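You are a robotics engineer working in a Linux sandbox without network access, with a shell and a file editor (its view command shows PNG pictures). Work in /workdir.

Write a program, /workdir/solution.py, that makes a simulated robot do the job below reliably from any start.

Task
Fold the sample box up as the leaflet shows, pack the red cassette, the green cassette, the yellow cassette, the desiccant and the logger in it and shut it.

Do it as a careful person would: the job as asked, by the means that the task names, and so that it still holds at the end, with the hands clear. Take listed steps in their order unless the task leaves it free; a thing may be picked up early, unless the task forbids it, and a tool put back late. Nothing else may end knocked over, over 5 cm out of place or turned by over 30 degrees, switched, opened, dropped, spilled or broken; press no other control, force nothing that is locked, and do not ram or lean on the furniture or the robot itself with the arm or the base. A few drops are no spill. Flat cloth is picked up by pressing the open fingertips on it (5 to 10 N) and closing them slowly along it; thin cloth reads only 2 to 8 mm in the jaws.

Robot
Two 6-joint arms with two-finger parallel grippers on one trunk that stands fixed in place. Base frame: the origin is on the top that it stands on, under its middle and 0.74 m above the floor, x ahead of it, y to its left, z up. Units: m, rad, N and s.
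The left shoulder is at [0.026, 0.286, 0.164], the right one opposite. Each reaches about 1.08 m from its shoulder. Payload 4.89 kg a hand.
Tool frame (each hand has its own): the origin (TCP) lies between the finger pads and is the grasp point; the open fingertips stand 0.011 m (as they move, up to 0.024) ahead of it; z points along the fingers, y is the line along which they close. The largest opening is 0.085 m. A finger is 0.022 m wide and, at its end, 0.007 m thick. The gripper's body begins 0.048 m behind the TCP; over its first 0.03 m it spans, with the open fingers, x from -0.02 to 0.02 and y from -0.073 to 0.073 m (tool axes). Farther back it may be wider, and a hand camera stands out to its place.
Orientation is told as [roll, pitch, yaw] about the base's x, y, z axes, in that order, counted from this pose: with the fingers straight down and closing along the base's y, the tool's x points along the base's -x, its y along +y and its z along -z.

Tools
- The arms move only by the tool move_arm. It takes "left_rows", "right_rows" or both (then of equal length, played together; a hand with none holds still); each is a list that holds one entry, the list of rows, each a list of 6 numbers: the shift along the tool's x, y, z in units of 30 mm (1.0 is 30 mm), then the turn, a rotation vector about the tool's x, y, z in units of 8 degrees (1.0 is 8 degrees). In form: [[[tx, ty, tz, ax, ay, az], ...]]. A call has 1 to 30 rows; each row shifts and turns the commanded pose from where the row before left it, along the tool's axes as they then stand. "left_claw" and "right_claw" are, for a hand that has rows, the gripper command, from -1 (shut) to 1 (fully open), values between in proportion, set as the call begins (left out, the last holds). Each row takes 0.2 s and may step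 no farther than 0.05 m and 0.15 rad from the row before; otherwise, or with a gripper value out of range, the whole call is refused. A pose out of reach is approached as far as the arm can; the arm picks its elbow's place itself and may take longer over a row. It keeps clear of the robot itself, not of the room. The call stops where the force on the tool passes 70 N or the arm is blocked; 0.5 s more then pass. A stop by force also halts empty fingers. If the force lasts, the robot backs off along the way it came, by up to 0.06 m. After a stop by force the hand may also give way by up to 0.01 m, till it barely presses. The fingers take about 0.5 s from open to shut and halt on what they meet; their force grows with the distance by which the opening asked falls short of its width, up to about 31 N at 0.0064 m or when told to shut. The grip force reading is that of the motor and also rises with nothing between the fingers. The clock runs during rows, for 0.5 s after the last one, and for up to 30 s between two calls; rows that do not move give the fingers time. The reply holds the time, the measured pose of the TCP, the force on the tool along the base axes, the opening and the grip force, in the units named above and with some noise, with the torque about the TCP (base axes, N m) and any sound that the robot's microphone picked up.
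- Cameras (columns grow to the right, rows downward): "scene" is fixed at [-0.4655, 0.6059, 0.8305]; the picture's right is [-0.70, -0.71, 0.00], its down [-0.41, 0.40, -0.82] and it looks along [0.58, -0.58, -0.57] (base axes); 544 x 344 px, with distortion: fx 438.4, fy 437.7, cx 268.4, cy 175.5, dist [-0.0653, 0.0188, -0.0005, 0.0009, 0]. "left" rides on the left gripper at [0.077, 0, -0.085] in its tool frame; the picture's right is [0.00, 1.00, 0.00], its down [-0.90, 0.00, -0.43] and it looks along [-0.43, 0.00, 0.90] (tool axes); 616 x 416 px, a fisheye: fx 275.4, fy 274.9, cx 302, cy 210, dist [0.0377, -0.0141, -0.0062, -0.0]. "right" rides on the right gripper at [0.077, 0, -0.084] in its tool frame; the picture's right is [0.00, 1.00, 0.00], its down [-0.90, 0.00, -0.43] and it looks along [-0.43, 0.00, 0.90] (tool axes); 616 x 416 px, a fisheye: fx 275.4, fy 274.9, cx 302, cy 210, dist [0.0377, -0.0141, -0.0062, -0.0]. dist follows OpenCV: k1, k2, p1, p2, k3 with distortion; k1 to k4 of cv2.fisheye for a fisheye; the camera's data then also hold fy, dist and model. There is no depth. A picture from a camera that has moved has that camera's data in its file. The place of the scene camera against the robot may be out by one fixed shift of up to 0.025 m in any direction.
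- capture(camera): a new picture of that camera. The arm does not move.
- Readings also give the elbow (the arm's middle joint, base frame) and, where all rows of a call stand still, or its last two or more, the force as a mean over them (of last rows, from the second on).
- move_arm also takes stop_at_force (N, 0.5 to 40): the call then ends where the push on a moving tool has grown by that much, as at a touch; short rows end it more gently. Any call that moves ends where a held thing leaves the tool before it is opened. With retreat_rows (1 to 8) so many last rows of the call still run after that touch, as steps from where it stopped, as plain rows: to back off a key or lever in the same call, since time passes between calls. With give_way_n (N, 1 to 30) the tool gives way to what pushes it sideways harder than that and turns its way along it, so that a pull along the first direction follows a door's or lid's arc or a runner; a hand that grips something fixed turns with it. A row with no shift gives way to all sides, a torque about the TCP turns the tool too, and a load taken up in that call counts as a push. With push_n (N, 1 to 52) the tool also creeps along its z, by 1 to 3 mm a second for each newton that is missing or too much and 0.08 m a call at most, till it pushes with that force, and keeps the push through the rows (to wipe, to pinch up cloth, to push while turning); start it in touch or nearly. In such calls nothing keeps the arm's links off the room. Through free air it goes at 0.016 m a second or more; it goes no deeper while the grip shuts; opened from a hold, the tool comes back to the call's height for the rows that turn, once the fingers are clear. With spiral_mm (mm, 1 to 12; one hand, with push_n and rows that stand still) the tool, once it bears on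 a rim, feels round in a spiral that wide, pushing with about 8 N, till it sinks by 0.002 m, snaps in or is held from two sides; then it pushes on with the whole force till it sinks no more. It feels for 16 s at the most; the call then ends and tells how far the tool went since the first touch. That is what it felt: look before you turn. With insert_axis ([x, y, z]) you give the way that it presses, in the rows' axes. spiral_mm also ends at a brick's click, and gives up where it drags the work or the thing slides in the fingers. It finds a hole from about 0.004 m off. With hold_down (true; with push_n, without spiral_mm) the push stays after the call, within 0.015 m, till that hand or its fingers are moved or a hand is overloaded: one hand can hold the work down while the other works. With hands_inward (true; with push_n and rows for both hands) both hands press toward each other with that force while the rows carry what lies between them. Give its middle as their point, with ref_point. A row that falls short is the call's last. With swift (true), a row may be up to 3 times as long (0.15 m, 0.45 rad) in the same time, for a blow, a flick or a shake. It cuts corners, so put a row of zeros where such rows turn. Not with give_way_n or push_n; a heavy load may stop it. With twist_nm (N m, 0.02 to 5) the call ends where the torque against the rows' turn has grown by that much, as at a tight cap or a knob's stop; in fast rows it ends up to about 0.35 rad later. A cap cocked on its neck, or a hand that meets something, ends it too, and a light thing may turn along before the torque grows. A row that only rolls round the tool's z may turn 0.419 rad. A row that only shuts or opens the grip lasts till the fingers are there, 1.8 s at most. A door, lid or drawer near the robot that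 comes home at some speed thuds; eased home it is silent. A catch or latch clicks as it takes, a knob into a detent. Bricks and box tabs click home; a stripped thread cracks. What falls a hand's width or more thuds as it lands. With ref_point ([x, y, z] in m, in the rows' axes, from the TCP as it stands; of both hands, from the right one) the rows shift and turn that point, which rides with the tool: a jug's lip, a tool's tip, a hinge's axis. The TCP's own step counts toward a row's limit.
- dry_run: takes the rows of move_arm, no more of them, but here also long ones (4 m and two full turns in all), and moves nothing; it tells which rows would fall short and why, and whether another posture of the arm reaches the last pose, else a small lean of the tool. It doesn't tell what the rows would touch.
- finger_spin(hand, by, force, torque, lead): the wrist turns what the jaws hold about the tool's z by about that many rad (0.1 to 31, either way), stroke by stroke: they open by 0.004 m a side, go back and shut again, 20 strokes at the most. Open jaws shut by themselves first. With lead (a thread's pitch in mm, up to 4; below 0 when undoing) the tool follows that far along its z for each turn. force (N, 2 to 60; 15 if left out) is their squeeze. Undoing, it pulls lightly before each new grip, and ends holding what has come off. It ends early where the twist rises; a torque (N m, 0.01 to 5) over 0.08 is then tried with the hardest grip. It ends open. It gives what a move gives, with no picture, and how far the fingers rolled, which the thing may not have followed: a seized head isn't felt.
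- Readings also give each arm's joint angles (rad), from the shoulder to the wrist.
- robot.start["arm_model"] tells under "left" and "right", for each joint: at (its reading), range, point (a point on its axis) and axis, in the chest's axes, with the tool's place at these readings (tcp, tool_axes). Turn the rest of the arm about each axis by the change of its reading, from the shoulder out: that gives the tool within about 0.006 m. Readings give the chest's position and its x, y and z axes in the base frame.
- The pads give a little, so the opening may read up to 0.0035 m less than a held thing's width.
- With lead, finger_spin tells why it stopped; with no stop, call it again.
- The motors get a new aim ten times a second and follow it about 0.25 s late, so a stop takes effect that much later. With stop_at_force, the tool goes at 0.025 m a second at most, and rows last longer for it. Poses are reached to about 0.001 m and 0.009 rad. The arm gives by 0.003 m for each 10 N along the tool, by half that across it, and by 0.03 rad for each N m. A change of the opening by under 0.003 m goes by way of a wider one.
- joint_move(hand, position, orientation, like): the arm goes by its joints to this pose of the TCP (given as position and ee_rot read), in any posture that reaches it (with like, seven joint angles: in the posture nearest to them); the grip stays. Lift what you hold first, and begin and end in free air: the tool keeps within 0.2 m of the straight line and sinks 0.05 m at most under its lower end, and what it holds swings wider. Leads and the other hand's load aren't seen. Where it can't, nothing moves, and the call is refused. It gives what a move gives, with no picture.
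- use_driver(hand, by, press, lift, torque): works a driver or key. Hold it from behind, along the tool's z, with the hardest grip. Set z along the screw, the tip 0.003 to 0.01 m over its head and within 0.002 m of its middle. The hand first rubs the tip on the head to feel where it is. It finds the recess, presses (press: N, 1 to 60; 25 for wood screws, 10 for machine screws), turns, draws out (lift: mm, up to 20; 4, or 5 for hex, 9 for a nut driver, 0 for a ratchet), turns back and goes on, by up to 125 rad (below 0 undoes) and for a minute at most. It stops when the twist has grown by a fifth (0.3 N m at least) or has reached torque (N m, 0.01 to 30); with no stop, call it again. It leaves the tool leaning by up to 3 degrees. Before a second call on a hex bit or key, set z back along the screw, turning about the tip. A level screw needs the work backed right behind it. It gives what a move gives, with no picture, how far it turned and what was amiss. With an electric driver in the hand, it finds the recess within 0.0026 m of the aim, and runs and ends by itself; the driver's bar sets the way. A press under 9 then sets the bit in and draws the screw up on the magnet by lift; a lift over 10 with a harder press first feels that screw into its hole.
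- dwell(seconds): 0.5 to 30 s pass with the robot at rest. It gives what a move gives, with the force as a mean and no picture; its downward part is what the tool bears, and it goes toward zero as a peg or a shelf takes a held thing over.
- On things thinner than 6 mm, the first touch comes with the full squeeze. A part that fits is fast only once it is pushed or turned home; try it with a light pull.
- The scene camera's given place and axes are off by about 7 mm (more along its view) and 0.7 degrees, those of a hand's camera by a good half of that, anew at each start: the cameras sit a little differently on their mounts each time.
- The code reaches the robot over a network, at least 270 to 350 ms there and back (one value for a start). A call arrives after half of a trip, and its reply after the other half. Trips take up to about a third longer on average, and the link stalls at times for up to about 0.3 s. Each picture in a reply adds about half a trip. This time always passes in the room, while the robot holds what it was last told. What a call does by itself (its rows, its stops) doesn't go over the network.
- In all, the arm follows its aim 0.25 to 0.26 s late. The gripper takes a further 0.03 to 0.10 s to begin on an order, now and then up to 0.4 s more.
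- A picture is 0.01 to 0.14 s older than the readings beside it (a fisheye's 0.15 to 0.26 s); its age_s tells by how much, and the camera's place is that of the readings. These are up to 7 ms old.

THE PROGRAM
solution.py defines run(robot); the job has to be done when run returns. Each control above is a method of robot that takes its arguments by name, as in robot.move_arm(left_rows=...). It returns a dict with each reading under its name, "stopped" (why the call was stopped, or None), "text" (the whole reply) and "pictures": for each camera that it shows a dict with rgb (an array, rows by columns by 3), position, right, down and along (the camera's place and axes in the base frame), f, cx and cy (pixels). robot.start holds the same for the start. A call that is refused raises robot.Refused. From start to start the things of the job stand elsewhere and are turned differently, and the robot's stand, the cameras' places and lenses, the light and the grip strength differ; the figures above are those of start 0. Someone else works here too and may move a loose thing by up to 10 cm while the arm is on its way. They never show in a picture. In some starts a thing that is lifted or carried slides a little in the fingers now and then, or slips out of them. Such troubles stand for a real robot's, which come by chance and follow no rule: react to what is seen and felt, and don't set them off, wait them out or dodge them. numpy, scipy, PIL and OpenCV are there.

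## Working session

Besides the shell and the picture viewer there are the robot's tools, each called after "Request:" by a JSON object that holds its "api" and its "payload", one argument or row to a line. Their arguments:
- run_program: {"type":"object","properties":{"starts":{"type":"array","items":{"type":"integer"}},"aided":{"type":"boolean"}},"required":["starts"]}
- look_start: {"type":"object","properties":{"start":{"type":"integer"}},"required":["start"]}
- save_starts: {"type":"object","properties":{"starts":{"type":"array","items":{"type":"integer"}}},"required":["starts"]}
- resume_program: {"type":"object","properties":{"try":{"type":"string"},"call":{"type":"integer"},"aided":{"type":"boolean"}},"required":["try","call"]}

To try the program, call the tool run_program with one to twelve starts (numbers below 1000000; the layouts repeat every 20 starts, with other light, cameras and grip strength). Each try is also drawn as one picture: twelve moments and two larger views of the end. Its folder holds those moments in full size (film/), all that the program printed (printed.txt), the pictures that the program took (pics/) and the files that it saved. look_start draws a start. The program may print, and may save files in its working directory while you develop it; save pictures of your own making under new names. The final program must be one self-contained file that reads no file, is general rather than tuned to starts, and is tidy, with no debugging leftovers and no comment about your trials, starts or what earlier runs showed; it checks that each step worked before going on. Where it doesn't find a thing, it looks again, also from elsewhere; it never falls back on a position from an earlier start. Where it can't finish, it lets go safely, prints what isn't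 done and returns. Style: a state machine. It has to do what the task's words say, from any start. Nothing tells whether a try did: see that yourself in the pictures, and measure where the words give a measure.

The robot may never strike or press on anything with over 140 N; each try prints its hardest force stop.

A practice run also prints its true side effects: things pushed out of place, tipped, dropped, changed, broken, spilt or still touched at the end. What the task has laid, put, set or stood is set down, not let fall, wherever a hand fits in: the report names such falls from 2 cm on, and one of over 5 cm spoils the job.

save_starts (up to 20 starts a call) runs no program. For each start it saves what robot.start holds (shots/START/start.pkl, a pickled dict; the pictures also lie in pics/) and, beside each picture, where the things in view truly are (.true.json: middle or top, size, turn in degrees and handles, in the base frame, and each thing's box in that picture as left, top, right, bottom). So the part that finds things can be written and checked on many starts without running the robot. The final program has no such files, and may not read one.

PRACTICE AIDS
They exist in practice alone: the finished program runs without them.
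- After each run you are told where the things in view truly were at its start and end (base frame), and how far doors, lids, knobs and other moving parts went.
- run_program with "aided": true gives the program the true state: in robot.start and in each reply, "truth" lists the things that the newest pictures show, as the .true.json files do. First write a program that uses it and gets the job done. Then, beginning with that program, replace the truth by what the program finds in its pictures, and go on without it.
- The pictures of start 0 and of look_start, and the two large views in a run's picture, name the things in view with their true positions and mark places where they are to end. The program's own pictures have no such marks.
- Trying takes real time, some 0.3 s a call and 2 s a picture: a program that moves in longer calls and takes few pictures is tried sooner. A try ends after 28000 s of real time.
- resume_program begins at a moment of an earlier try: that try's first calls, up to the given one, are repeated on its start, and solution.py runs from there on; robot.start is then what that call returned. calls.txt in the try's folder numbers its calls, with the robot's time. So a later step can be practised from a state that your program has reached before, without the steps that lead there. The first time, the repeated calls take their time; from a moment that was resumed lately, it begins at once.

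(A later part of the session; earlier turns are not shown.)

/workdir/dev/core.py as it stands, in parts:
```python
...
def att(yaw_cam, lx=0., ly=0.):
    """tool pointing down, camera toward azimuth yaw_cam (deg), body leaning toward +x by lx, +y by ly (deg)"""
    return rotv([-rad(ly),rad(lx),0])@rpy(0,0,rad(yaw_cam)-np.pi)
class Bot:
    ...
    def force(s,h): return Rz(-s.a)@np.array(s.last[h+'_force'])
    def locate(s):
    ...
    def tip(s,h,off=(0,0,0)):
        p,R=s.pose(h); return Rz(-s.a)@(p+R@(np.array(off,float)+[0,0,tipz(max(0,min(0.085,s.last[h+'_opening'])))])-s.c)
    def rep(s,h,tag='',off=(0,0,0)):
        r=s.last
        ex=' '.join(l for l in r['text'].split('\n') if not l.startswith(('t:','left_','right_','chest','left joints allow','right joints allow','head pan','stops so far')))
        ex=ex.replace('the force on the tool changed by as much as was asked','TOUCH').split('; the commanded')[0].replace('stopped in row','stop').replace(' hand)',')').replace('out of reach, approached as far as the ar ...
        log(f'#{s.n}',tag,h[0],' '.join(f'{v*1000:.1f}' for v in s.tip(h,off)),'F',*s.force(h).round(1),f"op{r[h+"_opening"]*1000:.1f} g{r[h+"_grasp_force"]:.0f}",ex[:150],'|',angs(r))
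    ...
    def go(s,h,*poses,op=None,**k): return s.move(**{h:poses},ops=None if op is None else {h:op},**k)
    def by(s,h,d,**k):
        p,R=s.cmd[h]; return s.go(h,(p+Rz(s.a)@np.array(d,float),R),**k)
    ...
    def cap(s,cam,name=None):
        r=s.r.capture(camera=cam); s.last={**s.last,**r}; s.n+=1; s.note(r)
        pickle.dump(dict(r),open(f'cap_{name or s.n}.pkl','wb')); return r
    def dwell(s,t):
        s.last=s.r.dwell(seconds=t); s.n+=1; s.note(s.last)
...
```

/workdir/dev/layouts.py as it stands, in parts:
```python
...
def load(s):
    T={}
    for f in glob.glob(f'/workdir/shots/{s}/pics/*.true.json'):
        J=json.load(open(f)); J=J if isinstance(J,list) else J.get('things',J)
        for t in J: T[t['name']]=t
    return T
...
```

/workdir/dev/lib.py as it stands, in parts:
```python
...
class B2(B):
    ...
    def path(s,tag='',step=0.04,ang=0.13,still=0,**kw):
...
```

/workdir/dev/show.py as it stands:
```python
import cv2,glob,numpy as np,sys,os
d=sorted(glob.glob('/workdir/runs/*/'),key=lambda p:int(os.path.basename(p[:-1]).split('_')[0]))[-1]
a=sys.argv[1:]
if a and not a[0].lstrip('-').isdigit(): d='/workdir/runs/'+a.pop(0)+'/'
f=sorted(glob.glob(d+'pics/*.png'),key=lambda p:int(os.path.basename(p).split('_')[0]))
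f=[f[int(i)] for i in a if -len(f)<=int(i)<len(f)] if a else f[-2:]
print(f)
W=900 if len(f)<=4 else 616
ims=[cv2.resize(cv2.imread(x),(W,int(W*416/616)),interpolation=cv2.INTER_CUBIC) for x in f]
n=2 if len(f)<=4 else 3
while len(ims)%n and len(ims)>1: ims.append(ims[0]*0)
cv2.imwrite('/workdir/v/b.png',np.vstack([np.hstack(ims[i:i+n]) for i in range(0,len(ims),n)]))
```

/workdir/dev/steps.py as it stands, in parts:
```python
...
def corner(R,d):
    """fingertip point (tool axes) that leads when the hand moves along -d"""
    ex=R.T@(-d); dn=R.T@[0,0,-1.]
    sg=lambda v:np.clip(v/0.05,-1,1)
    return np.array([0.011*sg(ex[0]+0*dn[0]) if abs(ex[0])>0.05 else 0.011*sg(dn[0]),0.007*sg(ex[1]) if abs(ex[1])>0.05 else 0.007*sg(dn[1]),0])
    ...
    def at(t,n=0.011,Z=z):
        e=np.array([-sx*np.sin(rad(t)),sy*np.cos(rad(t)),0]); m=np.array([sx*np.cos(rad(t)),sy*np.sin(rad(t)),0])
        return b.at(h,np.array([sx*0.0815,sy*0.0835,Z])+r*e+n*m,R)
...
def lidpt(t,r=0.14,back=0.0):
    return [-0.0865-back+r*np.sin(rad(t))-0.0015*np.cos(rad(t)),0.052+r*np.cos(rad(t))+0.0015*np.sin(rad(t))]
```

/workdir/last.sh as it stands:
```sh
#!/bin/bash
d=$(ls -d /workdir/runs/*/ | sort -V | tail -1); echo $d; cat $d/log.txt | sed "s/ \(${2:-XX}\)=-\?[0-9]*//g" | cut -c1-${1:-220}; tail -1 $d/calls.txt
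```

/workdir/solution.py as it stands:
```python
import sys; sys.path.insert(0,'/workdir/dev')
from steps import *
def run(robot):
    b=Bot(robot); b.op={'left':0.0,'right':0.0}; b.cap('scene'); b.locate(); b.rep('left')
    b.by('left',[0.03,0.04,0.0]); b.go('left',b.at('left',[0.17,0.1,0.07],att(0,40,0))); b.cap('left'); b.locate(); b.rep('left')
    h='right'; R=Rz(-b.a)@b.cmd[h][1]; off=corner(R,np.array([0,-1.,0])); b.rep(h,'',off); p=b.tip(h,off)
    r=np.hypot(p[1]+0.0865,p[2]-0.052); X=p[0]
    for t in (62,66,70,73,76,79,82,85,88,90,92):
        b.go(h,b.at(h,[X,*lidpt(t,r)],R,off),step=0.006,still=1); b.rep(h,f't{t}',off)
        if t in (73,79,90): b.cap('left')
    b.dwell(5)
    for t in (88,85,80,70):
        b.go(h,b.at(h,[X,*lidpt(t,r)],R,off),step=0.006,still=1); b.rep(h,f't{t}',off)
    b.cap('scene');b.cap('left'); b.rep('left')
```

View /workdir/v/b.png

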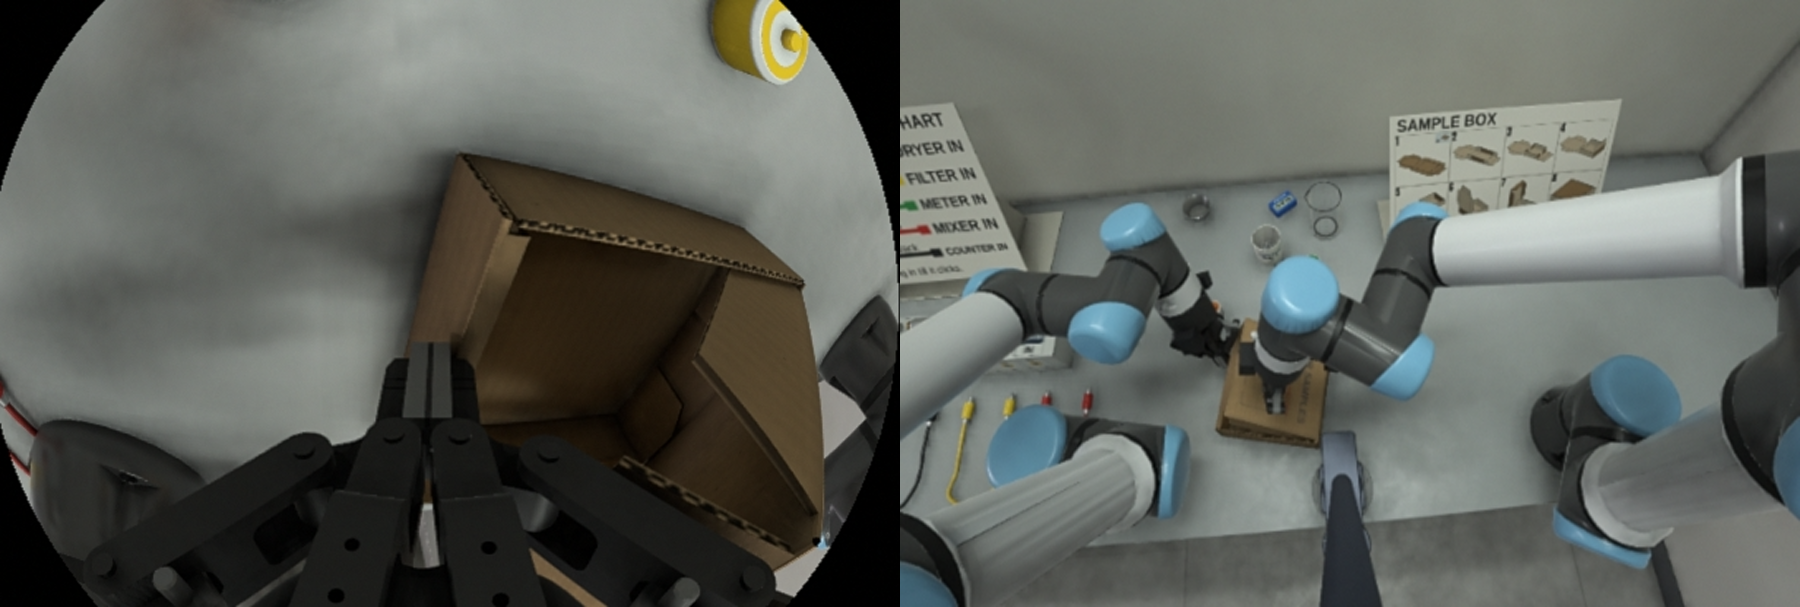

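```bash
cd /workdir; python - <<'E'
import pickle,numpy as np
np.set_printoptions(precision=3,suppress=True,linewidth=150)
r=pickle.load(open('shots/11/start.pkl','rb'))
m=r['arm_model']
for h in m:
    print(h)
    v=m[h]
    if isinstance(v,dict):
        for k,x in v.items():
            if k=='joints':
                for j in x: print('  ',j)
            else: print('  ',k,x)
print(r['text'])
import glob
for f in sorted(glob.glob('runs/050_start11/cap*.pkl')):
    r=pickle.load(open(f,'rb')); print(r['text'])
E
```

```text
left
   at [0.2166, 0.085, 0.0, 1.76854, 1.85371, 1.5708, 0.21642]
   range [[-2.96706, 2.96706], [-1.65806, 1.95477], [0.0, 0.0], [0.03491, 2.86234], [-1.15192, 4.76475], [-2.96706, 2.96706], [-3.05433, 3.05433]]
   point [[0.06, 0.42, 0.0], [0.0304, 0.2852, 0.0], [0.0304, 0.2852, 0.0], [0.0937, 0.4054, 0.4235], [0.4614, 0.3245, 0.3141], [0.4341, 0.2005, 0.3141], [0.5318, 0.179, 0.2141]]
   axis [[0.0, 0.0, -1.0], [0.2148, 0.9767, 0.0], [0.0, 0.0, 0.0], [0.2148, 0.9767, 0.0], [-0.2148, -0.9767, 0.0], [0.9767, -0.2148, 0.0001], [-0.0001, 0.0001, 1.0]]
   slides [False, False, False, False, False, False, False]
   tcp [0.5318, 0.179, 0.0721]
   tool_axes [[-1.0, 0.0001, -0.0001], [0.0001, 1.0, -0.0001], [0.0001, -0.0001, -1.0]]
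right
   at [0.11676, -0.03683, 0.0, 1.79333, 1.7565, 1.5708, 0.11676]
   range [[-2.96706, 2.96706], [-1.65806, 1.95477], [0.0, 0.0], [0.03491, 2.86234], [-1.15192, 4.76475], [-2.96706, 2.96706], [-3.05433, 3.05433]]
   point [[0.06, -0.42, 0.0], [0.0439, -0.2829, 0.0], [0.0439, -0.2829, 0.0], [0.0437, -0.4149, 0.4247], [0.4263, -0.37, 0.3523], [0.4115, -0.2438, 0.3523], [0.5108, -0.2322, 0.2523]]
   axis [[0.0, 0.0, 1.0], [-0.1165, 0.9932, 0.0], [0.0, 0.0, 0.0], [-0.1165, 0.9932, 0.0], [0.1165, -0.9932, 0.0], [-0.9932, -0.1165, 0.0], [0.0, 0.0, -1.0]]
   slides [False, False, False, False, False, False, False]
   tcp [0.5108, -0.2322, 0.1103]
   tool_axes [[-1.0, 0.0, 0.0], [0.0, 1.0, 0.0], [0.0, 0.0, -1.0]]
t: 0.0
left_position: [0.5318, 0.179, 0.2361]
left_ee_rot: [0.0, 0.0, 0.0]
left_force: [-0.3, -0.5, 0.0]
left_wrist_torque: [0.03, 0.01, -0.03]
left_opening: 0.0852
left_grasp_force: 0.1
left_joint angles: [0.216, 0.086, 0.0, 1.768, 1.854, 1.571, 0.216]
left_elbow: [0.0944, 0.4034, 0.5907]
right_position: [0.5109, -0.2323, 0.2744]
right_ee_rot: [0.0, 0.0, 0.0]
right_force: [0.9, 0.2, 0.9]
right_wrist_torque: [0.02, -0.01, 0.02]
right_opening: 0.0852
right_grasp_force: 0.0
right_joint angles: [0.117, -0.037, 0.0, 1.794, 1.756, 1.571, 0.117]
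right_elbow: [0.0469, -0.4146, 0.5915]
chest position: [-0.0, 0.0, 0.164]
chest axes: [[1.0, 0.0, 0.0], [0.0, 1.0, 0.0], [0.0, 0.0, 1.0]]
head pan, tilt: [-0.079, 1.127]
taken
```

```bash
cd /workdir; sed -i "s/b.by('left',\[0.03,0.04,0.0\]); b.go('left',b.at('left',\[0.17,0.1,0.07\],att(0,40,0)))/b.go('left',b.at('left',[0.04,0.13,0.06],att(45,15,12)),b.at('left',[0.12,0.13,0.07],att(90,20,0)))/" solution.py; grep -c "att(45" solution.py
```

```text
1
```

Request:
{"api": "resume_program", "payload": {
  "try": "049_start11",
  "call": 293,
  "aided": true
}}

```text
start 11: the program crashed; ended at 558 s after 17 calls; force stops 1, the hardest at 74 N; side effects: sample box lid is still touched; picture: runs/051_start11/film.png
truly, at the start (base frame, m): sample box middle [0.149, -0.244, 0.002], turned -163.0 degrees; red cassette middle [0.44, 0.359, 0.016], turned -123.0 degrees; sample box inside top [0.149, -0.246, 0.003], turned -163.0 degrees; green cassette middle [0.416, 0.028, 0.016], turned -44.0 degrees; yellow cassette middle [0.335, 0.054, 0.016], turned -41.0 degrees; desiccant middle [0.335, 0.224, 0.015], turned 68.0 degrees; logger middle [0.575, 0.084, 0.01], turned 126.0 degrees; leaflet middle [0.48, -0.339, 0.133], turned -89.0 degrees; salt pot middle [0.459, 0.115, 0.03], turned -79.0 degrees; weighing dish middle [0.579, 0.275, 0.012], turned -95.0 degrees; spare beaker middle [0.518, -0.005, 0.048], turned -93.0 degrees; sample box left back ear middle [0.283, -0.32, 0.002], turned to 0.0 degrees (shut 90.0, open 0.0); sample box left side middle [0.251, -0.213, 0.002], turned to 0.0 degrees (shut 90.0, open 0.0); sample box left lid wing middle [0.306, -0.428, 0.002], turned to 0.0 degrees (shut 90.0, open 0.0); sample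 box left front ear middle [0.218, -0.106, 0.002], turned to -0.0 degrees (shut 90.0, open 0.0); sample box back wall middle [0.182, -0.351, 0.002], turned to -0.0 degrees (shut 90.0, open 0.0)
truly, at the end (base frame, m): sample box middle [0.171, 0.115, 0.002], turned 167.0 degrees; red cassette middle [0.44, 0.359, 0.016], turned -123.0 degrees; green cassette middle [0.416, 0.028, 0.016], turned -44.0 degrees; yellow cassette middle [0.335, 0.054, 0.016], turned -41.0 degrees; desiccant middle [0.335, 0.224, 0.015], turned 68.0 degrees; logger middle [0.575, 0.084, 0.01], turned 126.0 degrees; sample box lid middle [0.169, 0.107, 0.072], turned to 76.2 degrees (shut 90.0, open 0.0); sample box right lid wing middle [0.096, 0.131, 0.054], turned to 90.2 degrees (shut 90.0, open 0.0); sample box lid flap middle [0.188, 0.188, 0.073], turned to 89.7 degrees (shut 90.0, open 0.0); sample box right side middle [0.092, 0.133, 0.027], turned to 89.7 degrees (shut 90.0, open 0.0); sample box wall top middle [0.19, 0.196, 0.051], turned to 94.9 degrees (shut 90.0, open 0.0); sample box left lid wing middle [0.247, 0.097, 0.054], turned to 88.3 degrees (shut 90.0, open 0.0); sample box back wall middle [0.152, 0.03, 0.027], turned to 89.0 degrees (shut 90.0, open 0.0); sample box front wall middle [0.19, 0.2, 0.027], turned to 89.4 degrees (shut 90.0, open 0.0); sample box left side middle [0.251, 0.097, 0.027], turned to 89.7 degrees (shut 90.0, open 0.0); salt pot middle [0.459, 0.115, 0.03], turned -79.0 degrees
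truly, parts that move: sample box left back ear turns from 90 (shut) to 0 (open) degrees: 0 at the start, 0 to 0 on the way, 0 at the end; sample box left side turns from 90 (shut) to 0 (open) degrees: 0 at the start, 0 to 89.7 on the way, 89.7 at the end; sample box left lid wing turns from 90 (shut) to 0 (open) degrees: 0 at the start, 0 to 88.3 on the way, 88.3 at the end; sample box left front ear turns from 90 (shut) to 0 (open) degrees: -0 at the start, -0 to -0 on the way, -0 at the end; sample box back wall turns from 90 (shut) to 0 (open) degrees: -0 at the start, -0 to 90.9 on the way, 89 at the end; sample box wall top turns from 90 (shut) to 0 (open) degrees: 92.3 at the start, 92.3 to 95 on the way, 94.9 at the end; sample box lid turns from 90 (shut) to 0 (open) degrees: 56.1 at the start, 56.1 to 76.2 on the way, 76.2 at the end; sample box front wall turns from 90 (shut) to 0 (open) degrees: 89.4 at the start, 89.4 to 89.4 on the way, 89.4 at the end
Traceback (most recent call last):
  File "solution.py", line 9, in run
    b.go(h,b.at(h,[X,*lidpt(t,r)],R,off),step=0.006,still=1); b.rep(h,f't{t}',off)
    ~~~~^^^^^^^^^^^^^^^^^^^^^^^^^^^^^^^^^^^^^^^^^^^^^^^^^^^^
  File "/workdir/dev/core.py", line 74, in go
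    def go(s,h,*poses,op=None,**k): return s.move(**{h:poses},ops=None if op is None else {h:op},**k)
                                           ~~~~~~^^^^^^^^^^^^^^^^^^^^^^^^^^^^^^^^^^^^^^^^^^^^^^^^^^^^
  File "/workdir/dev/core.py", line 66, in move
    if r['stopped'] and 'limit' in r['stopped']: s.rep(h,'!!'); raise RuntimeError('force stop')
                                                                ^^^^^^^^^^^^^^^^^^^^^^^^^^^^^^^^
RuntimeError: force stop
```

```bash
cd /workdir; ./last.sh 220 'FW\|IW\|WT\|LS\|RS\|LBE\|RBE\|LFE\|RFE'; python dev/show.py -6 -5 -4 -3 -2 -1
```

```text
/workdir/runs/051_start11/
#1  l 27.2 93.8 49.3 F 0.1 -0.3 -0.5 op0.1 g30 taken | B(169,104,-12) LW=88 LID=56 FLAP=93 RW=90
#3  l 120.0 128.2 69.4 F 0.4 -0.2 -1.3 op0.1 g30 taken | B(169,104,-12) BW=90 LW=88 LID=56 FLAP=93 RW=90
#3  r -19.1 8.9 115.1 F -0.6 -0.6 0.8 op0.1 g31 taken | B(169,104,-12) BW=90 LW=88 LID=56 FLAP=93 RW=90
#4 t62 r -19.6 14.2 106.6 F -0.5 -0.0 0.9 op0.1 g31  | B(169,106,-12) BW=90 LW=88 LID=60 FLAP=93 RW=90
#5 t66 r -19.2 17.4 99.7 F 0.4 0.1 1.3 op0.1 g31  | B(169,108,-12) BW=90 LW=88 LID=64 FLAP=93 RW=90
#6 t70 r -19.6 20.7 92.6 F -1.1 -0.1 0.6 op0.1 g31  | B(169,109,-12) BW=90 LW=88 LID=68 FLAP=93 RW=90
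#7 t73 r -19.7 23.1 86.5 F 0.1 0.3 0.2 op0.1 g31  | B(169,110,-12) BW=90 LW=88 LID=71 FLAP=93 RW=90
#9 t76 r -18.9 24.8 81.1 F 0.9 0.2 1.3 op0.1 g31  | B(169,110,-12) BW=90 LW=88 LID=74 FLAP=93 RW=90
#10 t79 r -18.8 25.1 80.1 F -0.6 -3.9 11.7 op0.1 g29  | B(170,110,-12) BW=90 LW=88 LID=74 FLAP=93 RW=90
#12 t82 r -18.9 26.1 79.9 F -0.9 -8.0 25.7 op0.1 g29  | B(170,111,-12) BW=90 LW=88 LID=74 FLAP=93 RW=90
#13 t85 r -18.6 26.7 79.7 F -4.2 -14.2 40.9 op0.1 g30  | B(170,112,-12) BW=91 LW=88 LID=74 FLAP=93 RW=90
#14 t88 r -18.6 27.0 79.6 F -3.0 -14.7 54.7 op0.1 g28  | B(170,112,-12) BW=91 LW=88 LID=74 FLAP=93 RW=90
#15 t90 r -18.6 27.3 79.5 F -3.9 -17.1 64.0 op0.1 g29  | B(170,112,-12) BW=91 LW=88 LID=74 FLAP=93 RW=90
#17 !! r -23.0 15.7 76.9 F 0.3 -0.3 1.6 op0.1 g31 stop 2 (right): the force on the tool passed its limit at 74 N (the readings are from after the stop) | B(171,115,-13) BW=89 LW=88 LID=76 FLAP=90 RW=90
310 557.8 s move_arm
['/workdir/runs/051_start11/pics/352_left.png', '/workdir/runs/051_start11/pics/353_scene.png', '/workdir/runs/051_start11/pics/355_left.png', '/workdir/runs/051_start11/pics/360_left.png', '/workdir/runs/051_start11/pics/363_left.png', '/workdir/runs/051_start11/pics/368_left.png']
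```

View /workdir/v/b.png

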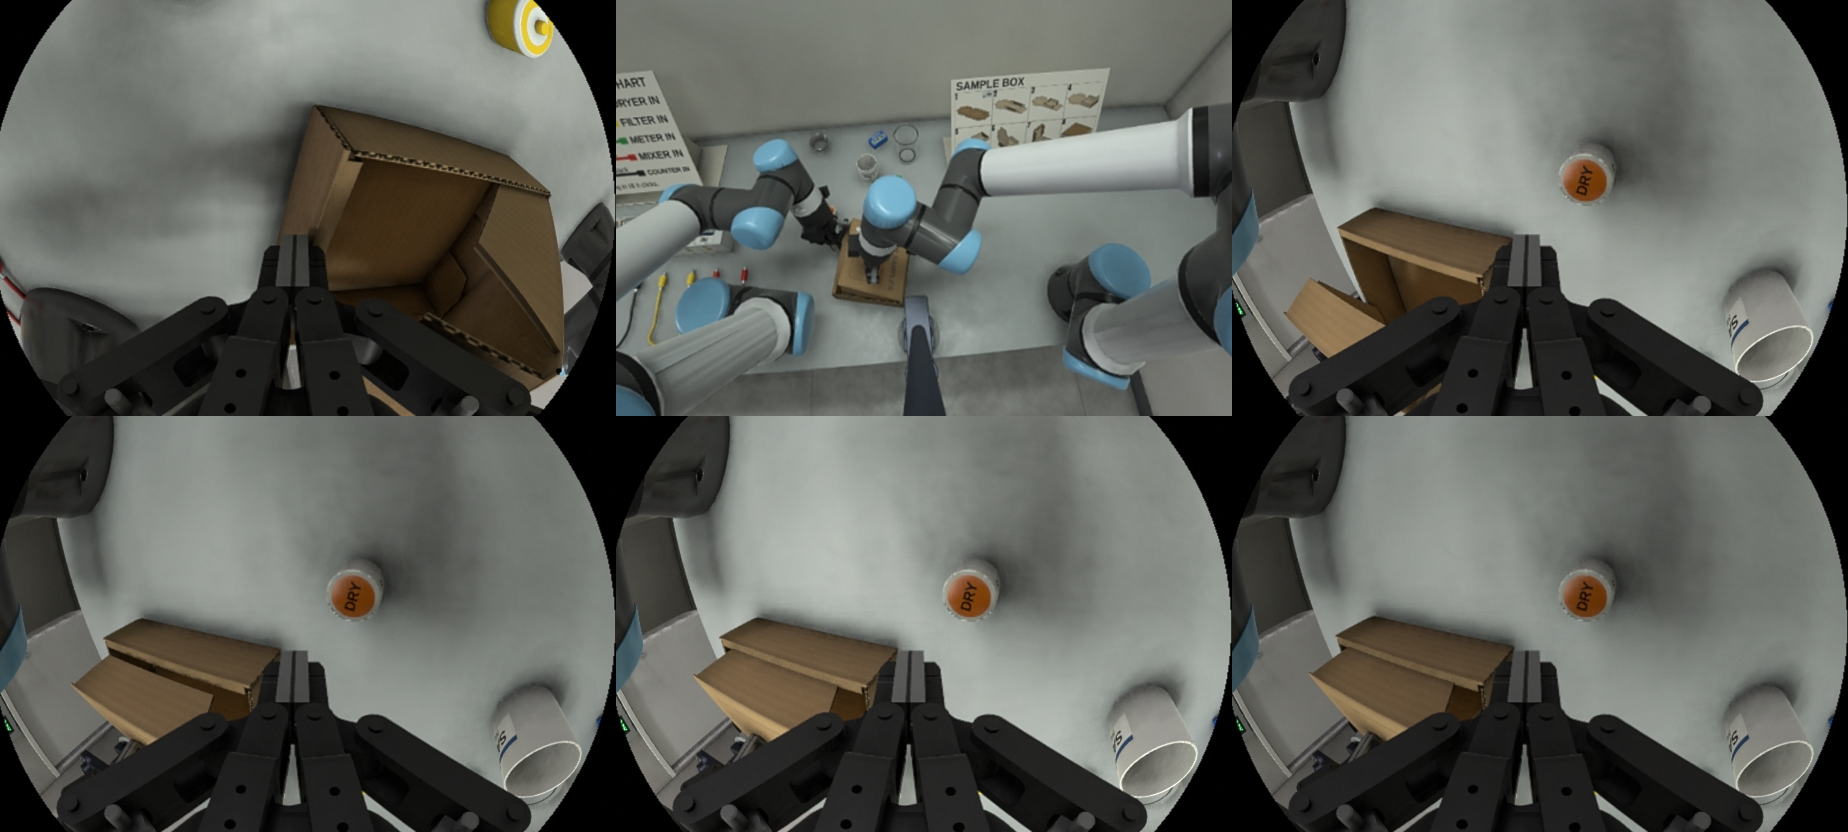

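```bash
cd /workdir; cat > solution.py <<'E'
import sys; sys.path.insert(0,'/workdir/dev')
from steps import *
def run(robot):
    b=Bot(robot); b.op={'left':0.0,'right':0.0}; b.cap('scene'); b.cap('left'); b.locate(); b.rep('left')
    h='right'; R=Rz(-b.a)@b.cmd[h][1]; off=corner(R,np.array([0,-1.,0])); b.rep(h,'',off); p=b.tip(h,off)
    r=np.hypot(p[1]+0.0865,p[2]-0.052); X=p[0]
    Rl=att(90,18,10); ol=corner(Rl,np.array([0,1.,0])); ol[1]=0
    L=lambda Y,z:b.at('left',[0.04,Y,z],Rl,ol)
    b.go('left',L(0.11,0.07),L(0.09,0.062))
    for Y in (0.082,0.079,0.076,0.073):
        b.go('left',L(Y,0.062),step=0.004,still=1); b.rep('left','tuck',ol)
    b.cap('left')
    for t in (76,79,82,85,88,90,92):
        b.go(h,b.at(h,[X,*lidpt(t,r)],R,off),step=0.006,still=1); b.rep(h,f't{t}',off)
        if t==82: b.go('left',L(0.11,0.07),b.at('left',[0.06,0.15,0.08],att(90,25,0)))
        if b.force(h)[2]>15: break
    b.dwell(5); b.cap('left')
    for t in (88,85,80,70):
        b.go(h,b.at(h,[X,*lidpt(t,r)],R,off),step=0.006,still=1); b.rep(h,f't{t}',off)
    b.dwell(10); b.cap('scene');b.cap('left'); b.rep('left')
E
```

```text
(no output)
```

Request:
{"api": "resume_program", "payload": {
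  "try": "051_start11",
  "call": 300,
  "aided": true
}}

```text
start 11: the program ran to its end; ended at 590 s after 25 calls; force stops 0; side effects: sample box lid is still touched; picture: runs/052_start11/film.png
truly, at the start (base frame, m): sample box middle [0.149, -0.244, 0.002], turned -163.0 degrees; red cassette middle [0.44, 0.359, 0.016], turned -123.0 degrees; sample box inside top [0.149, -0.246, 0.003], turned -163.0 degrees; green cassette middle [0.416, 0.028, 0.016], turned -44.0 degrees; yellow cassette middle [0.335, 0.054, 0.016], turned -41.0 degrees; desiccant middle [0.335, 0.224, 0.015], turned 68.0 degrees; logger middle [0.575, 0.084, 0.01], turned 126.0 degrees; leaflet middle [0.48, -0.339, 0.133], turned -89.0 degrees; salt pot middle [0.459, 0.115, 0.03], turned -79.0 degrees; weighing dish middle [0.579, 0.275, 0.012], turned -95.0 degrees; spare beaker middle [0.518, -0.005, 0.048], turned -93.0 degrees; sample box left back ear middle [0.283, -0.32, 0.002], turned to 0.0 degrees (shut 90.0, open 0.0); sample box left side middle [0.251, -0.213, 0.002], turned to 0.0 degrees (shut 90.0, open 0.0); sample box left lid wing middle [0.306, -0.428, 0.002], turned to 0.0 degrees (shut 90.0, open 0.0); sample box left front ear middle [0.218, -0.106, 0.002], turned to -0.0 degrees (shut 90.0, open 0.0); sample box back wall middle [0.182, -0.351, 0.002], turned to -0.0 degrees (shut 90.0, open 0.0)
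truly, at the end (base frame, m): sample box middle [0.167, 0.109, 0.002], turned 166.0 degrees; red cassette middle [0.44, 0.359, 0.016], turned -123.0 degrees; green cassette middle [0.416, 0.028, 0.016], turned -44.0 degrees; yellow cassette middle [0.335, 0.054, 0.016], turned -41.0 degrees; desiccant middle [0.335, 0.224, 0.015], turned 68.0 degrees; logger middle [0.575, 0.084, 0.01], turned 126.0 degrees; sample box lid middle [0.164, 0.095, 0.079], turned to 74.5 degrees (shut 90.0, open 0.0); sample box right lid wing middle [0.092, 0.124, 0.062], turned to 90.1 degrees (shut 90.0, open 0.0); sample box lid flap middle [0.184, 0.176, 0.088], turned to 92.1 degrees (shut 90.0, open 0.0); sample box right side middle [0.088, 0.129, 0.027], turned to 89.4 degrees (shut 90.0, open 0.0); sample box wall top middle [0.188, 0.19, 0.051], turned to 92.2 degrees (shut 90.0, open 0.0); sample box left lid wing middle [0.242, 0.086, 0.062], turned to 88.2 degrees (shut 90.0, open 0.0); sample box inner wall middle [0.187, 0.186, 0.027], turned to 87.0 degrees (shut 90.0, open 0.0); sample box front wall middle [0.189, 0.193, 0.027], turned to 89.4 degrees (shut 90.0, open 0.0); sample box back wall middle [0.146, 0.023, 0.027], turned to 85.4 degrees (shut 90.0, open 0.0); sample box left side middle [0.247, 0.089, 0.027], turned to 89.4 degrees (shut 90.0, open 0.0)
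truly, parts that move: sample box left back ear turns from 90 (shut) to 0 (open) degrees: 0 at the start, 0 to 0 on the way, 0 at the end; sample box left side turns from 90 (shut) to 0 (open) degrees: 0 at the start, 0 to 89.5 on the way, 89.4 at the end; sample box left lid wing turns from 90 (shut) to 0 (open) degrees: 0 at the start, 0 to 88.3 on the way, 88.2 at the end; sample box left front ear turns from 90 (shut) to 0 (open) degrees: -0 at the start, -0 to -0 on the way, -0 at the end; sample box back wall turns from 90 (shut) to 0 (open) degrees: -0 at the start, -0 to 90.5 on the way, 85.4 at the end; sample box wall top turns from 90 (shut) to 0 (open) degrees: 92.3 at the start, 92.2 to 92.3 on the way, 92.2 at the end; sample box lid turns from 90 (shut) to 0 (open) degrees: 56.1 at the start, 56.1 to 92.2 on the way, 74.5 at the end; sample box front wall turns from 90 (shut) to 0 (open) degrees: 89.4 at the start, 89.4 to 89.4 on the way, 89.4 at the end
```

```bash
cd /workdir; ./last.sh 220 'FW\|IW\|WT\|LS\|RS\|LBE\|RBE\|LFE\|RFE'; python dev/show.py -4 -3 -2 -1
```

```text
/workdir/runs/052_start11/
#2  l 120.4 123.5 69.7 F 0.1 -0.4 -0.7 op0.1 g30 taken | B(169,110,-12) BW=90 LW=88 LID=71 FLAP=93 RW=90
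#2  r -18.6 17.8 86.8 F 0.6 -0.1 0.2 op0.1 g32 taken | B(169,110,-12) BW=90 LW=88 LID=71 FLAP=93 RW=90
#4 tuck l 40.5 83.2 63.0 F 0.5 -0.2 0.7 op0.1 g30  | B(169,110,-12) BW=90 LW=88 LID=71 FLAP=93 RW=90
#5 tuck l 41.0 80.6 62.9 F -1.0 0.4 -0.3 op0.1 g31  | B(169,110,-12) BW=90 LW=88 LID=71 FLAP=94 RW=90
#6 tuck l 41.5 77.9 62.4 F 0.4 0.5 0.5 op0.1 g31  | B(169,110,-12) BW=90 LW=88 LID=71 FLAP=98 RW=90
#7 tuck l 40.9 74.9 62.4 F -0.2 -0.2 0.5 op0.1 g30  | B(168,110,-13) BW=90 LW=88 LID=71 FLAP=101 RW=90
#9 t76 r -17.7 19.4 79.0 F -0.5 -1.5 1.1 op0.1 g31  | B(169,110,-13) BW=90 LW=88 LID=76 FLAP=100 RW=90
#10 t79 r -18.8 20.2 74.1 F 0.9 -0.0 1.1 op0.1 g32  | B(168,109,-13) BW=90 LW=88 LID=79 FLAP=99 RW=90
#11 t82 r -18.8 22.1 69.1 F 0.2 -0.8 1.3 op0.1 g32  | B(168,109,-14) BW=90 LW=88 LID=82 FLAP=98 RW=90
#13 t85 r -18.0 22.2 63.3 F -0.2 -1.0 0.8 op0.1 g32  | B(168,109,-14) BW=90 LW=88 LID=86 FLAP=93 RW=90
#14 t88 r -17.8 23.6 57.0 F 1.3 0.7 0.6 op0.1 g29  | B(168,110,-14) BW=90 LW=88 LID=91 FLAP=92 RW=90
#15 t90 r -18.4 23.5 54.7 F -0.1 -0.0 3.5 op0.1 g29  | B(168,110,-14) BW=90 LW=88 LID=92 FLAP=93 RW=90
#16 t92 r -18.4 23.4 54.5 F 1.8 -0.2 12.0 op0.1 g30  | B(168,110,-14) BW=90 LW=88 LID=92 FLAP=92 RW=90
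#19 t88 r -17.4 22.2 57.4 F -0.1 -0.7 1.8 op0.1 g28  | BW=89 LW=88 LID=91 RW=90
#20 t85 r -18.1 22.0 63.0 F 0.5 -0.3 -0.1 op0.1 g29  | BW=88 LW=88 LID=88 RW=90
#21 t80 r -18.2 20.3 72.2 F -1.0 -0.6 0.7 op0.1 g31  | BW=87 LW=88 LID=84 RW=90
#22 t70 r -18.1 15.1 91.2 F 0.8 -0.0 -0.3 op0.1 g31  | BW=85 LW=88 LID=74 RW=90
#25  l 60.4 150.6 79.8 F -0.2 0.2 -0.4 op0.1 g31 taken | B(167,109,-14) BW=85 LW=88 LID=74 FLAP=92 RW=90
325 590.0 s capture
['/workdir/runs/052_start11/pics/368_left.png', '/workdir/runs/052_start11/pics/378_left.png', '/workdir/runs/052_start11/pics/385_scene.png', '/workdir/runs/052_start11/pics/386_left.png']
```

View /workdir/v/b.png

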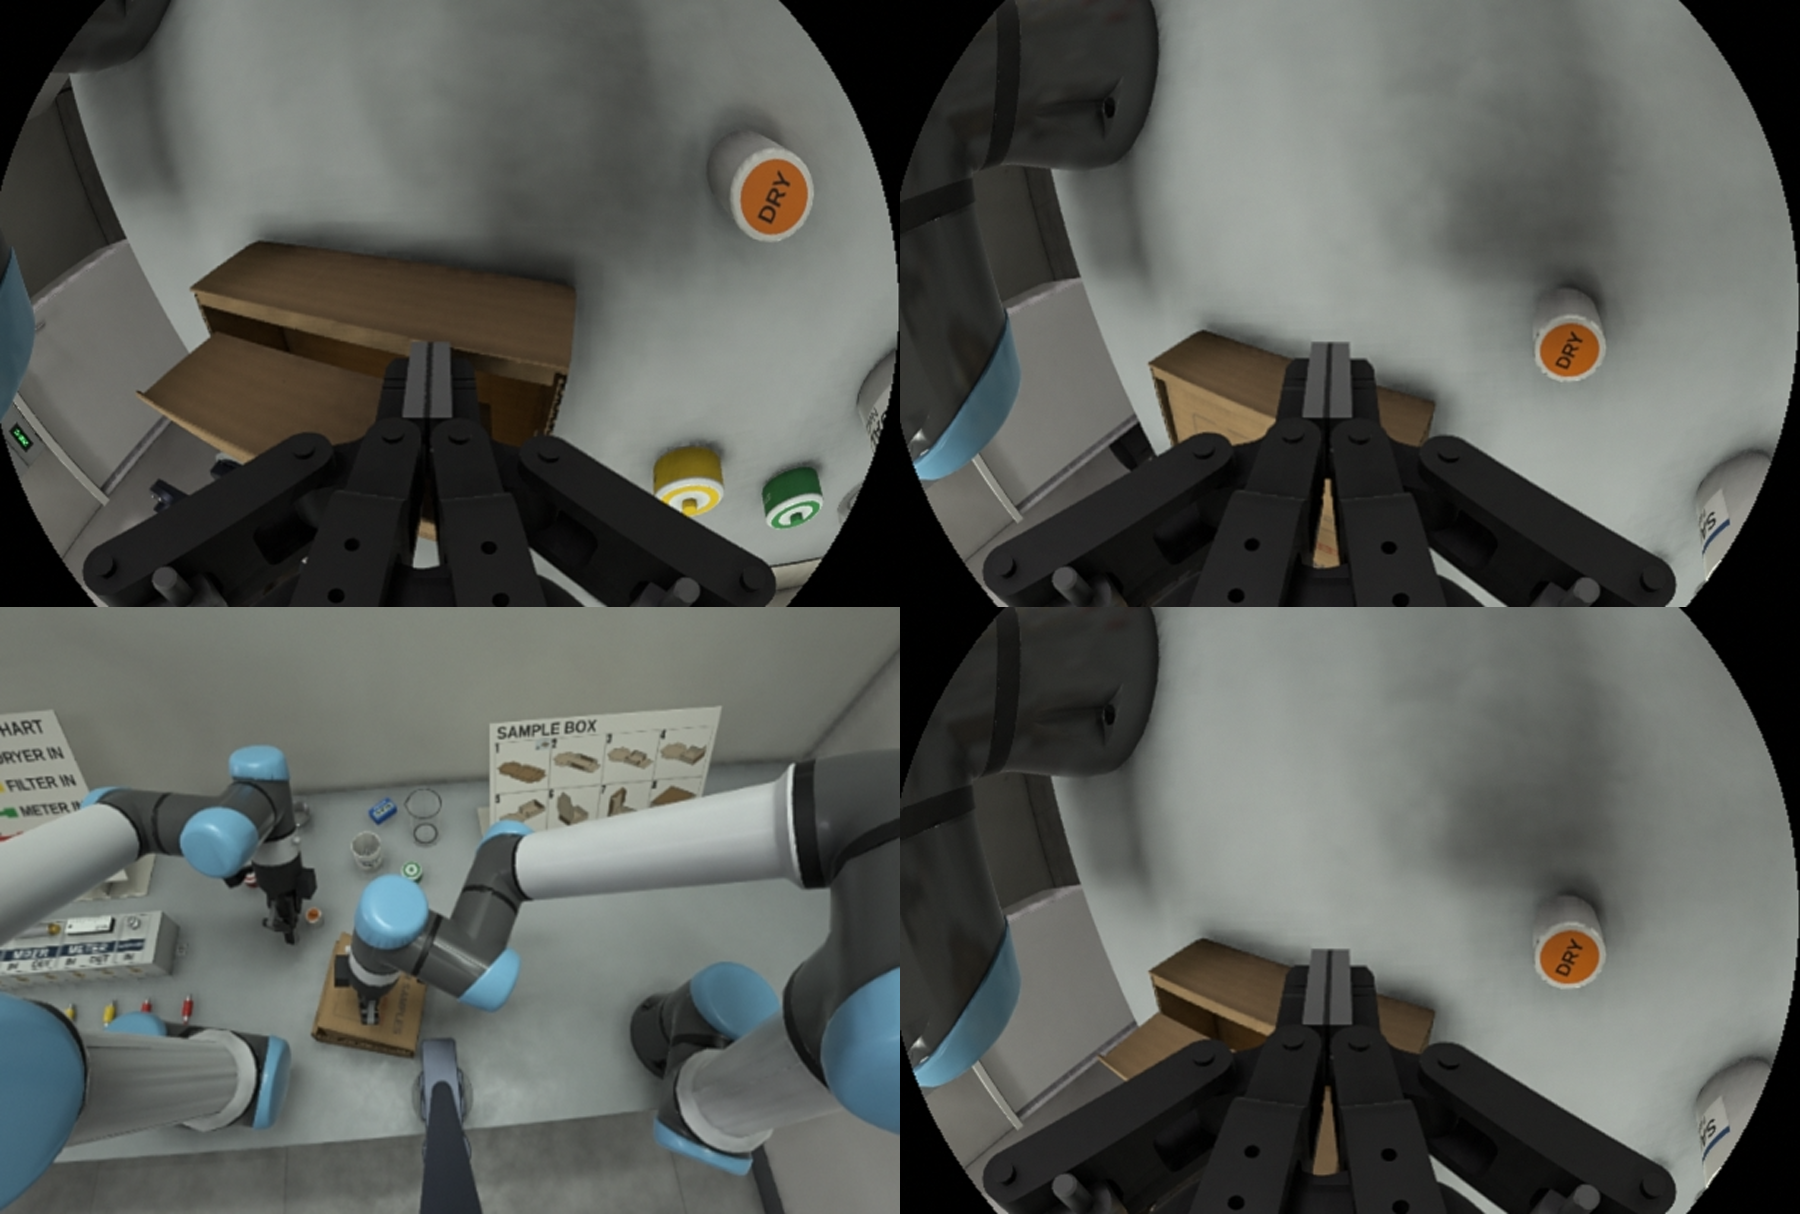

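```bash
cd /workdir; cat > solution.py <<'E'
import sys; sys.path.insert(0,'/workdir/dev')
from steps import *
def run(robot):
    b=Bot(robot); b.op={'left':0.0,'right':0.0}; b.cap('scene'); b.locate(); b.rep('left')
    h='right'; R=Rz(-b.a)@b.cmd[h][1]; off=corner(R,np.array([0,-1.,0])); b.rep(h,'',off); p=b.tip(h,off)
    r=np.hypot(p[1]+0.0865,p[2]-0.052); X=p[0]; log('r',r)
    for i in range(5):
        b.dwell(30); b.rep(h,'dw',off); log(b.last['right_force'],b.last['right_wrist_torque'])
    for t in (85,80,70,60,50,40):
        b.go(h,b.at(h,[X,*lidpt(t,r)],R,off),step=0.006,still=1); b.dwell(10); b.rep(h,f't{t}',off)
    b.by(h,[0,0,0.1]); b.dwell(10); b.cap('scene'); b.rep(h)
E
```

```text
(no output)
```

Request:
{"api": "resume_program", "payload": {
  "try": "052_start11",
  "call": 314,
  "aided": true
}}

```text
start 11: the program ran to its end; ended at 806 s after 21 calls; force stops 0; side effects: none; picture: runs/053_start11/film.png
truly, at the start (base frame, m): sample box middle [0.149, -0.244, 0.002], turned -163.0 degrees; red cassette middle [0.44, 0.359, 0.016], turned -123.0 degrees; sample box inside top [0.149, -0.246, 0.003], turned -163.0 degrees; green cassette middle [0.416, 0.028, 0.016], turned -44.0 degrees; yellow cassette middle [0.335, 0.054, 0.016], turned -41.0 degrees; desiccant middle [0.335, 0.224, 0.015], turned 68.0 degrees; logger middle [0.575, 0.084, 0.01], turned 126.0 degrees; leaflet middle [0.48, -0.339, 0.133], turned -89.0 degrees; salt pot middle [0.459, 0.115, 0.03], turned -79.0 degrees; weighing dish middle [0.579, 0.275, 0.012], turned -95.0 degrees; spare beaker middle [0.518, -0.005, 0.048], turned -93.0 degrees; sample box left back ear middle [0.283, -0.32, 0.002], turned to 0.0 degrees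 (shut 90.0, open 0.0); sample box left side middle [0.251, -0.213, 0.002], turned to 0.0 degrees (shut 90.0, open 0.0); sample box left lid wing middle [0.306, -0.428, 0.002], turned to 0.0 degrees (shut 90.0, open 0.0); sample box left front ear middle [0.218, -0.106, 0.002], turned to -0.0 degrees (shut 90.0, open 0.0); sample box back wall middle [0.182, -0.351, 0.002], turned to -0.0 degrees (shut 90.0, open 0.0)
truly, at the end (base frame, m): sample box middle [0.168, 0.11, 0.002], turned 166.0 degrees; red cassette middle [0.44, 0.359, 0.016], turned -123.0 degrees; sample box inside top [0.168, 0.109, 0.003], turned 166.0 degrees; green cassette middle [0.416, 0.028, 0.016], turned -44.0 degrees; yellow cassette middle [0.335, 0.054, 0.016], turned -41.0 degrees; desiccant middle [0.335, 0.224, 0.015], turned 68.0 degrees; logger middle [0.575, 0.084, 0.01], turned 126.0 degrees; sample box lid flap middle [0.156, 0.064, 0.189], turned to 92.3 degrees (shut 90.0, open 0.0); sample box wall top middle [0.189, 0.191, 0.051], turned to 91.9 degrees (shut 90.0, open 0.0); sample box front wall middle [0.189, 0.194, 0.027], turned to 89.4 degrees (shut 90.0, open 0.0); sample box inner wall middle [0.188, 0.187, 0.027], turned to 87.3 degrees (shut 90.0, open 0.0); sample box lid middle [0.145, 0.021, 0.119], turned to 56.0 degrees (shut 90.0, open 0.0); sample box right lid wing middle [0.076, 0.059, 0.116], turned to 90.0 degrees (shut 90.0, open 0.0); sample box left side middle [0.247, 0.09, 0.027], turned to 89.4 degrees (shut 90.0, open 0.0); sample box left lid wing middle [0.225, 0.021, 0.116], turned to 88.1 degrees (shut 90.0, open 0.0); sample box right side middle [0.089, 0.13, 0.027], turned to 89.4 degrees (shut 90.0, open 0.0)
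truly, parts that move: sample box left back ear turns from 90 (shut) to 0 (open) degrees: 0 at the start, 0 to 0 on the way, 0 at the end; sample box left side turns from 90 (shut) to 0 (open) degrees: 0 at the start, 0 to 89.4 on the way, 89.4 at the end; sample box left lid wing turns from 90 (shut) to 0 (open) degrees: 0 at the start, 0 to 88.3 on the way, 88.1 at the end; sample box left front ear turns from 90 (shut) to 0 (open) degrees: -0 at the start, -0 to -0 on the way, -0 at the end; sample box back wall turns from 90 (shut) to 0 (open) degrees: -0 at the start, -0 to 90.5 on the way, 75.7 at the end; sample box lid turns from 90 (shut) to 0 (open) degrees: 71.2 at the start, 56 to 90.6 on the way, 56 at the end; sample box right lid wing turns from 90 (shut) to 0 (open) degrees: 90.2 at the start, 90 to 90.2 on the way, 90 at the end; sample box lid flap turns from 90 (shut) to 0 (open) degrees: 92.7 at the start, 92.3 to 101.4 on the way, 92.3 at the end
```

```bash
cd /workdir; ./last.sh 220 'FW\|IW\|WT\|LS\|RS\|LBE\|RBE\|LFE\|RFE'
```

```text
/workdir/runs/053_start11/
#1  l 56.1 152.2 80.0 F 0.1 -0.4 -0.7 op0.1 g30 taken | B(168,110,-14) BW=90 LW=88 LID=91 FLAP=92 RW=90
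#1  r -17.8 22.7 57.2 F 0.4 0.5 0.4 op0.1 g29 taken | B(168,110,-14) BW=90 LW=88 LID=91 FLAP=92 RW=90
r 0.10933911723471952
#2 dw r -17.8 22.7 57.3 F 0.5 -0.1 0.0 op0.1 g28  | B(168,110,-14) BW=90 LW=88 LID=91 FLAP=92 RW=90
[0.5, -0.2, 0.0] [-0.01, -0.01, 0.01]
#3 dw r -17.8 22.7 57.3 F 0.8 -0.1 1.1 op0.1 g29  | B(168,110,-14) BW=90 LW=88 LID=91 FLAP=92 RW=90
[0.8, -0.3, 1.1] [0.02, 0.0, -0.04]
#4 dw r -17.8 22.7 57.3 F 0.7 -0.6 -0.1 op0.1 g29  | B(168,110,-14) BW=90 LW=88 LID=91 FLAP=92 RW=90
[0.5, -0.7, -0.1] [-0.03, -0.05, 0.01]
#5 dw r -17.8 22.7 57.3 F 0.0 0.0 1.1 op0.1 g28  | B(168,110,-14) BW=90 LW=88 LID=91 FLAP=92 RW=90
[0.0, 0.0, 1.1] [-0.01, -0.02, 0.0]
#6 dw r -17.8 22.7 57.3 F 0.6 0.2 0.3 op0.1 g29  | B(168,110,-14) BW=90 LW=88 LID=91 FLAP=92 RW=90
[0.6, 0.1, 0.3] [0.01, -0.01, -0.03]
#8 t85 r -18.7 21.2 63.5 F 0.7 0.2 0.3 op0.1 g29  | B(168,110,-14) BW=88 LW=88 LID=88 FLAP=92 RW=90
#10 t80 r -18.5 20.0 72.7 F -0.7 0.2 1.1 op0.1 g31  | B(168,110,-14) BW=87 LW=88 LID=84 FLAP=92 RW=90
#12 t70 r -17.5 14.9 90.5 F -0.2 -0.1 -0.6 op0.1 g31  | B(168,110,-14) BW=85 LW=88 LID=75 FLAP=92 RW=90
#14 t60 r -17.6 6.9 107.9 F 0.4 0.3 -0.2 op0.1 g32  | B(168,110,-14) BW=84 LW=88 LID=67 FLAP=92 RW=90
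#16 t50 r -18.3 -4.5 123.0 F -0.3 -0.4 -0.1 op0.1 g32  | B(168,110,-14) BW=81 LW=88 LID=60 FLAP=92 RW=90
#18 t40 r -18.4 -18.2 136.7 F 0.1 0.5 0.8 op0.1 g32  | B(168,110,-14) BW=76 LW=88 LID=58 FLAP=92 RW=90
#21  r -21.7 -29.8 234.3 F -0.7 0.2 0.0 op0.1 g32 taken | B(168,110,-14) LW=88 LID=56 FLAP=92 RW=90
335 805.3 s capture
```

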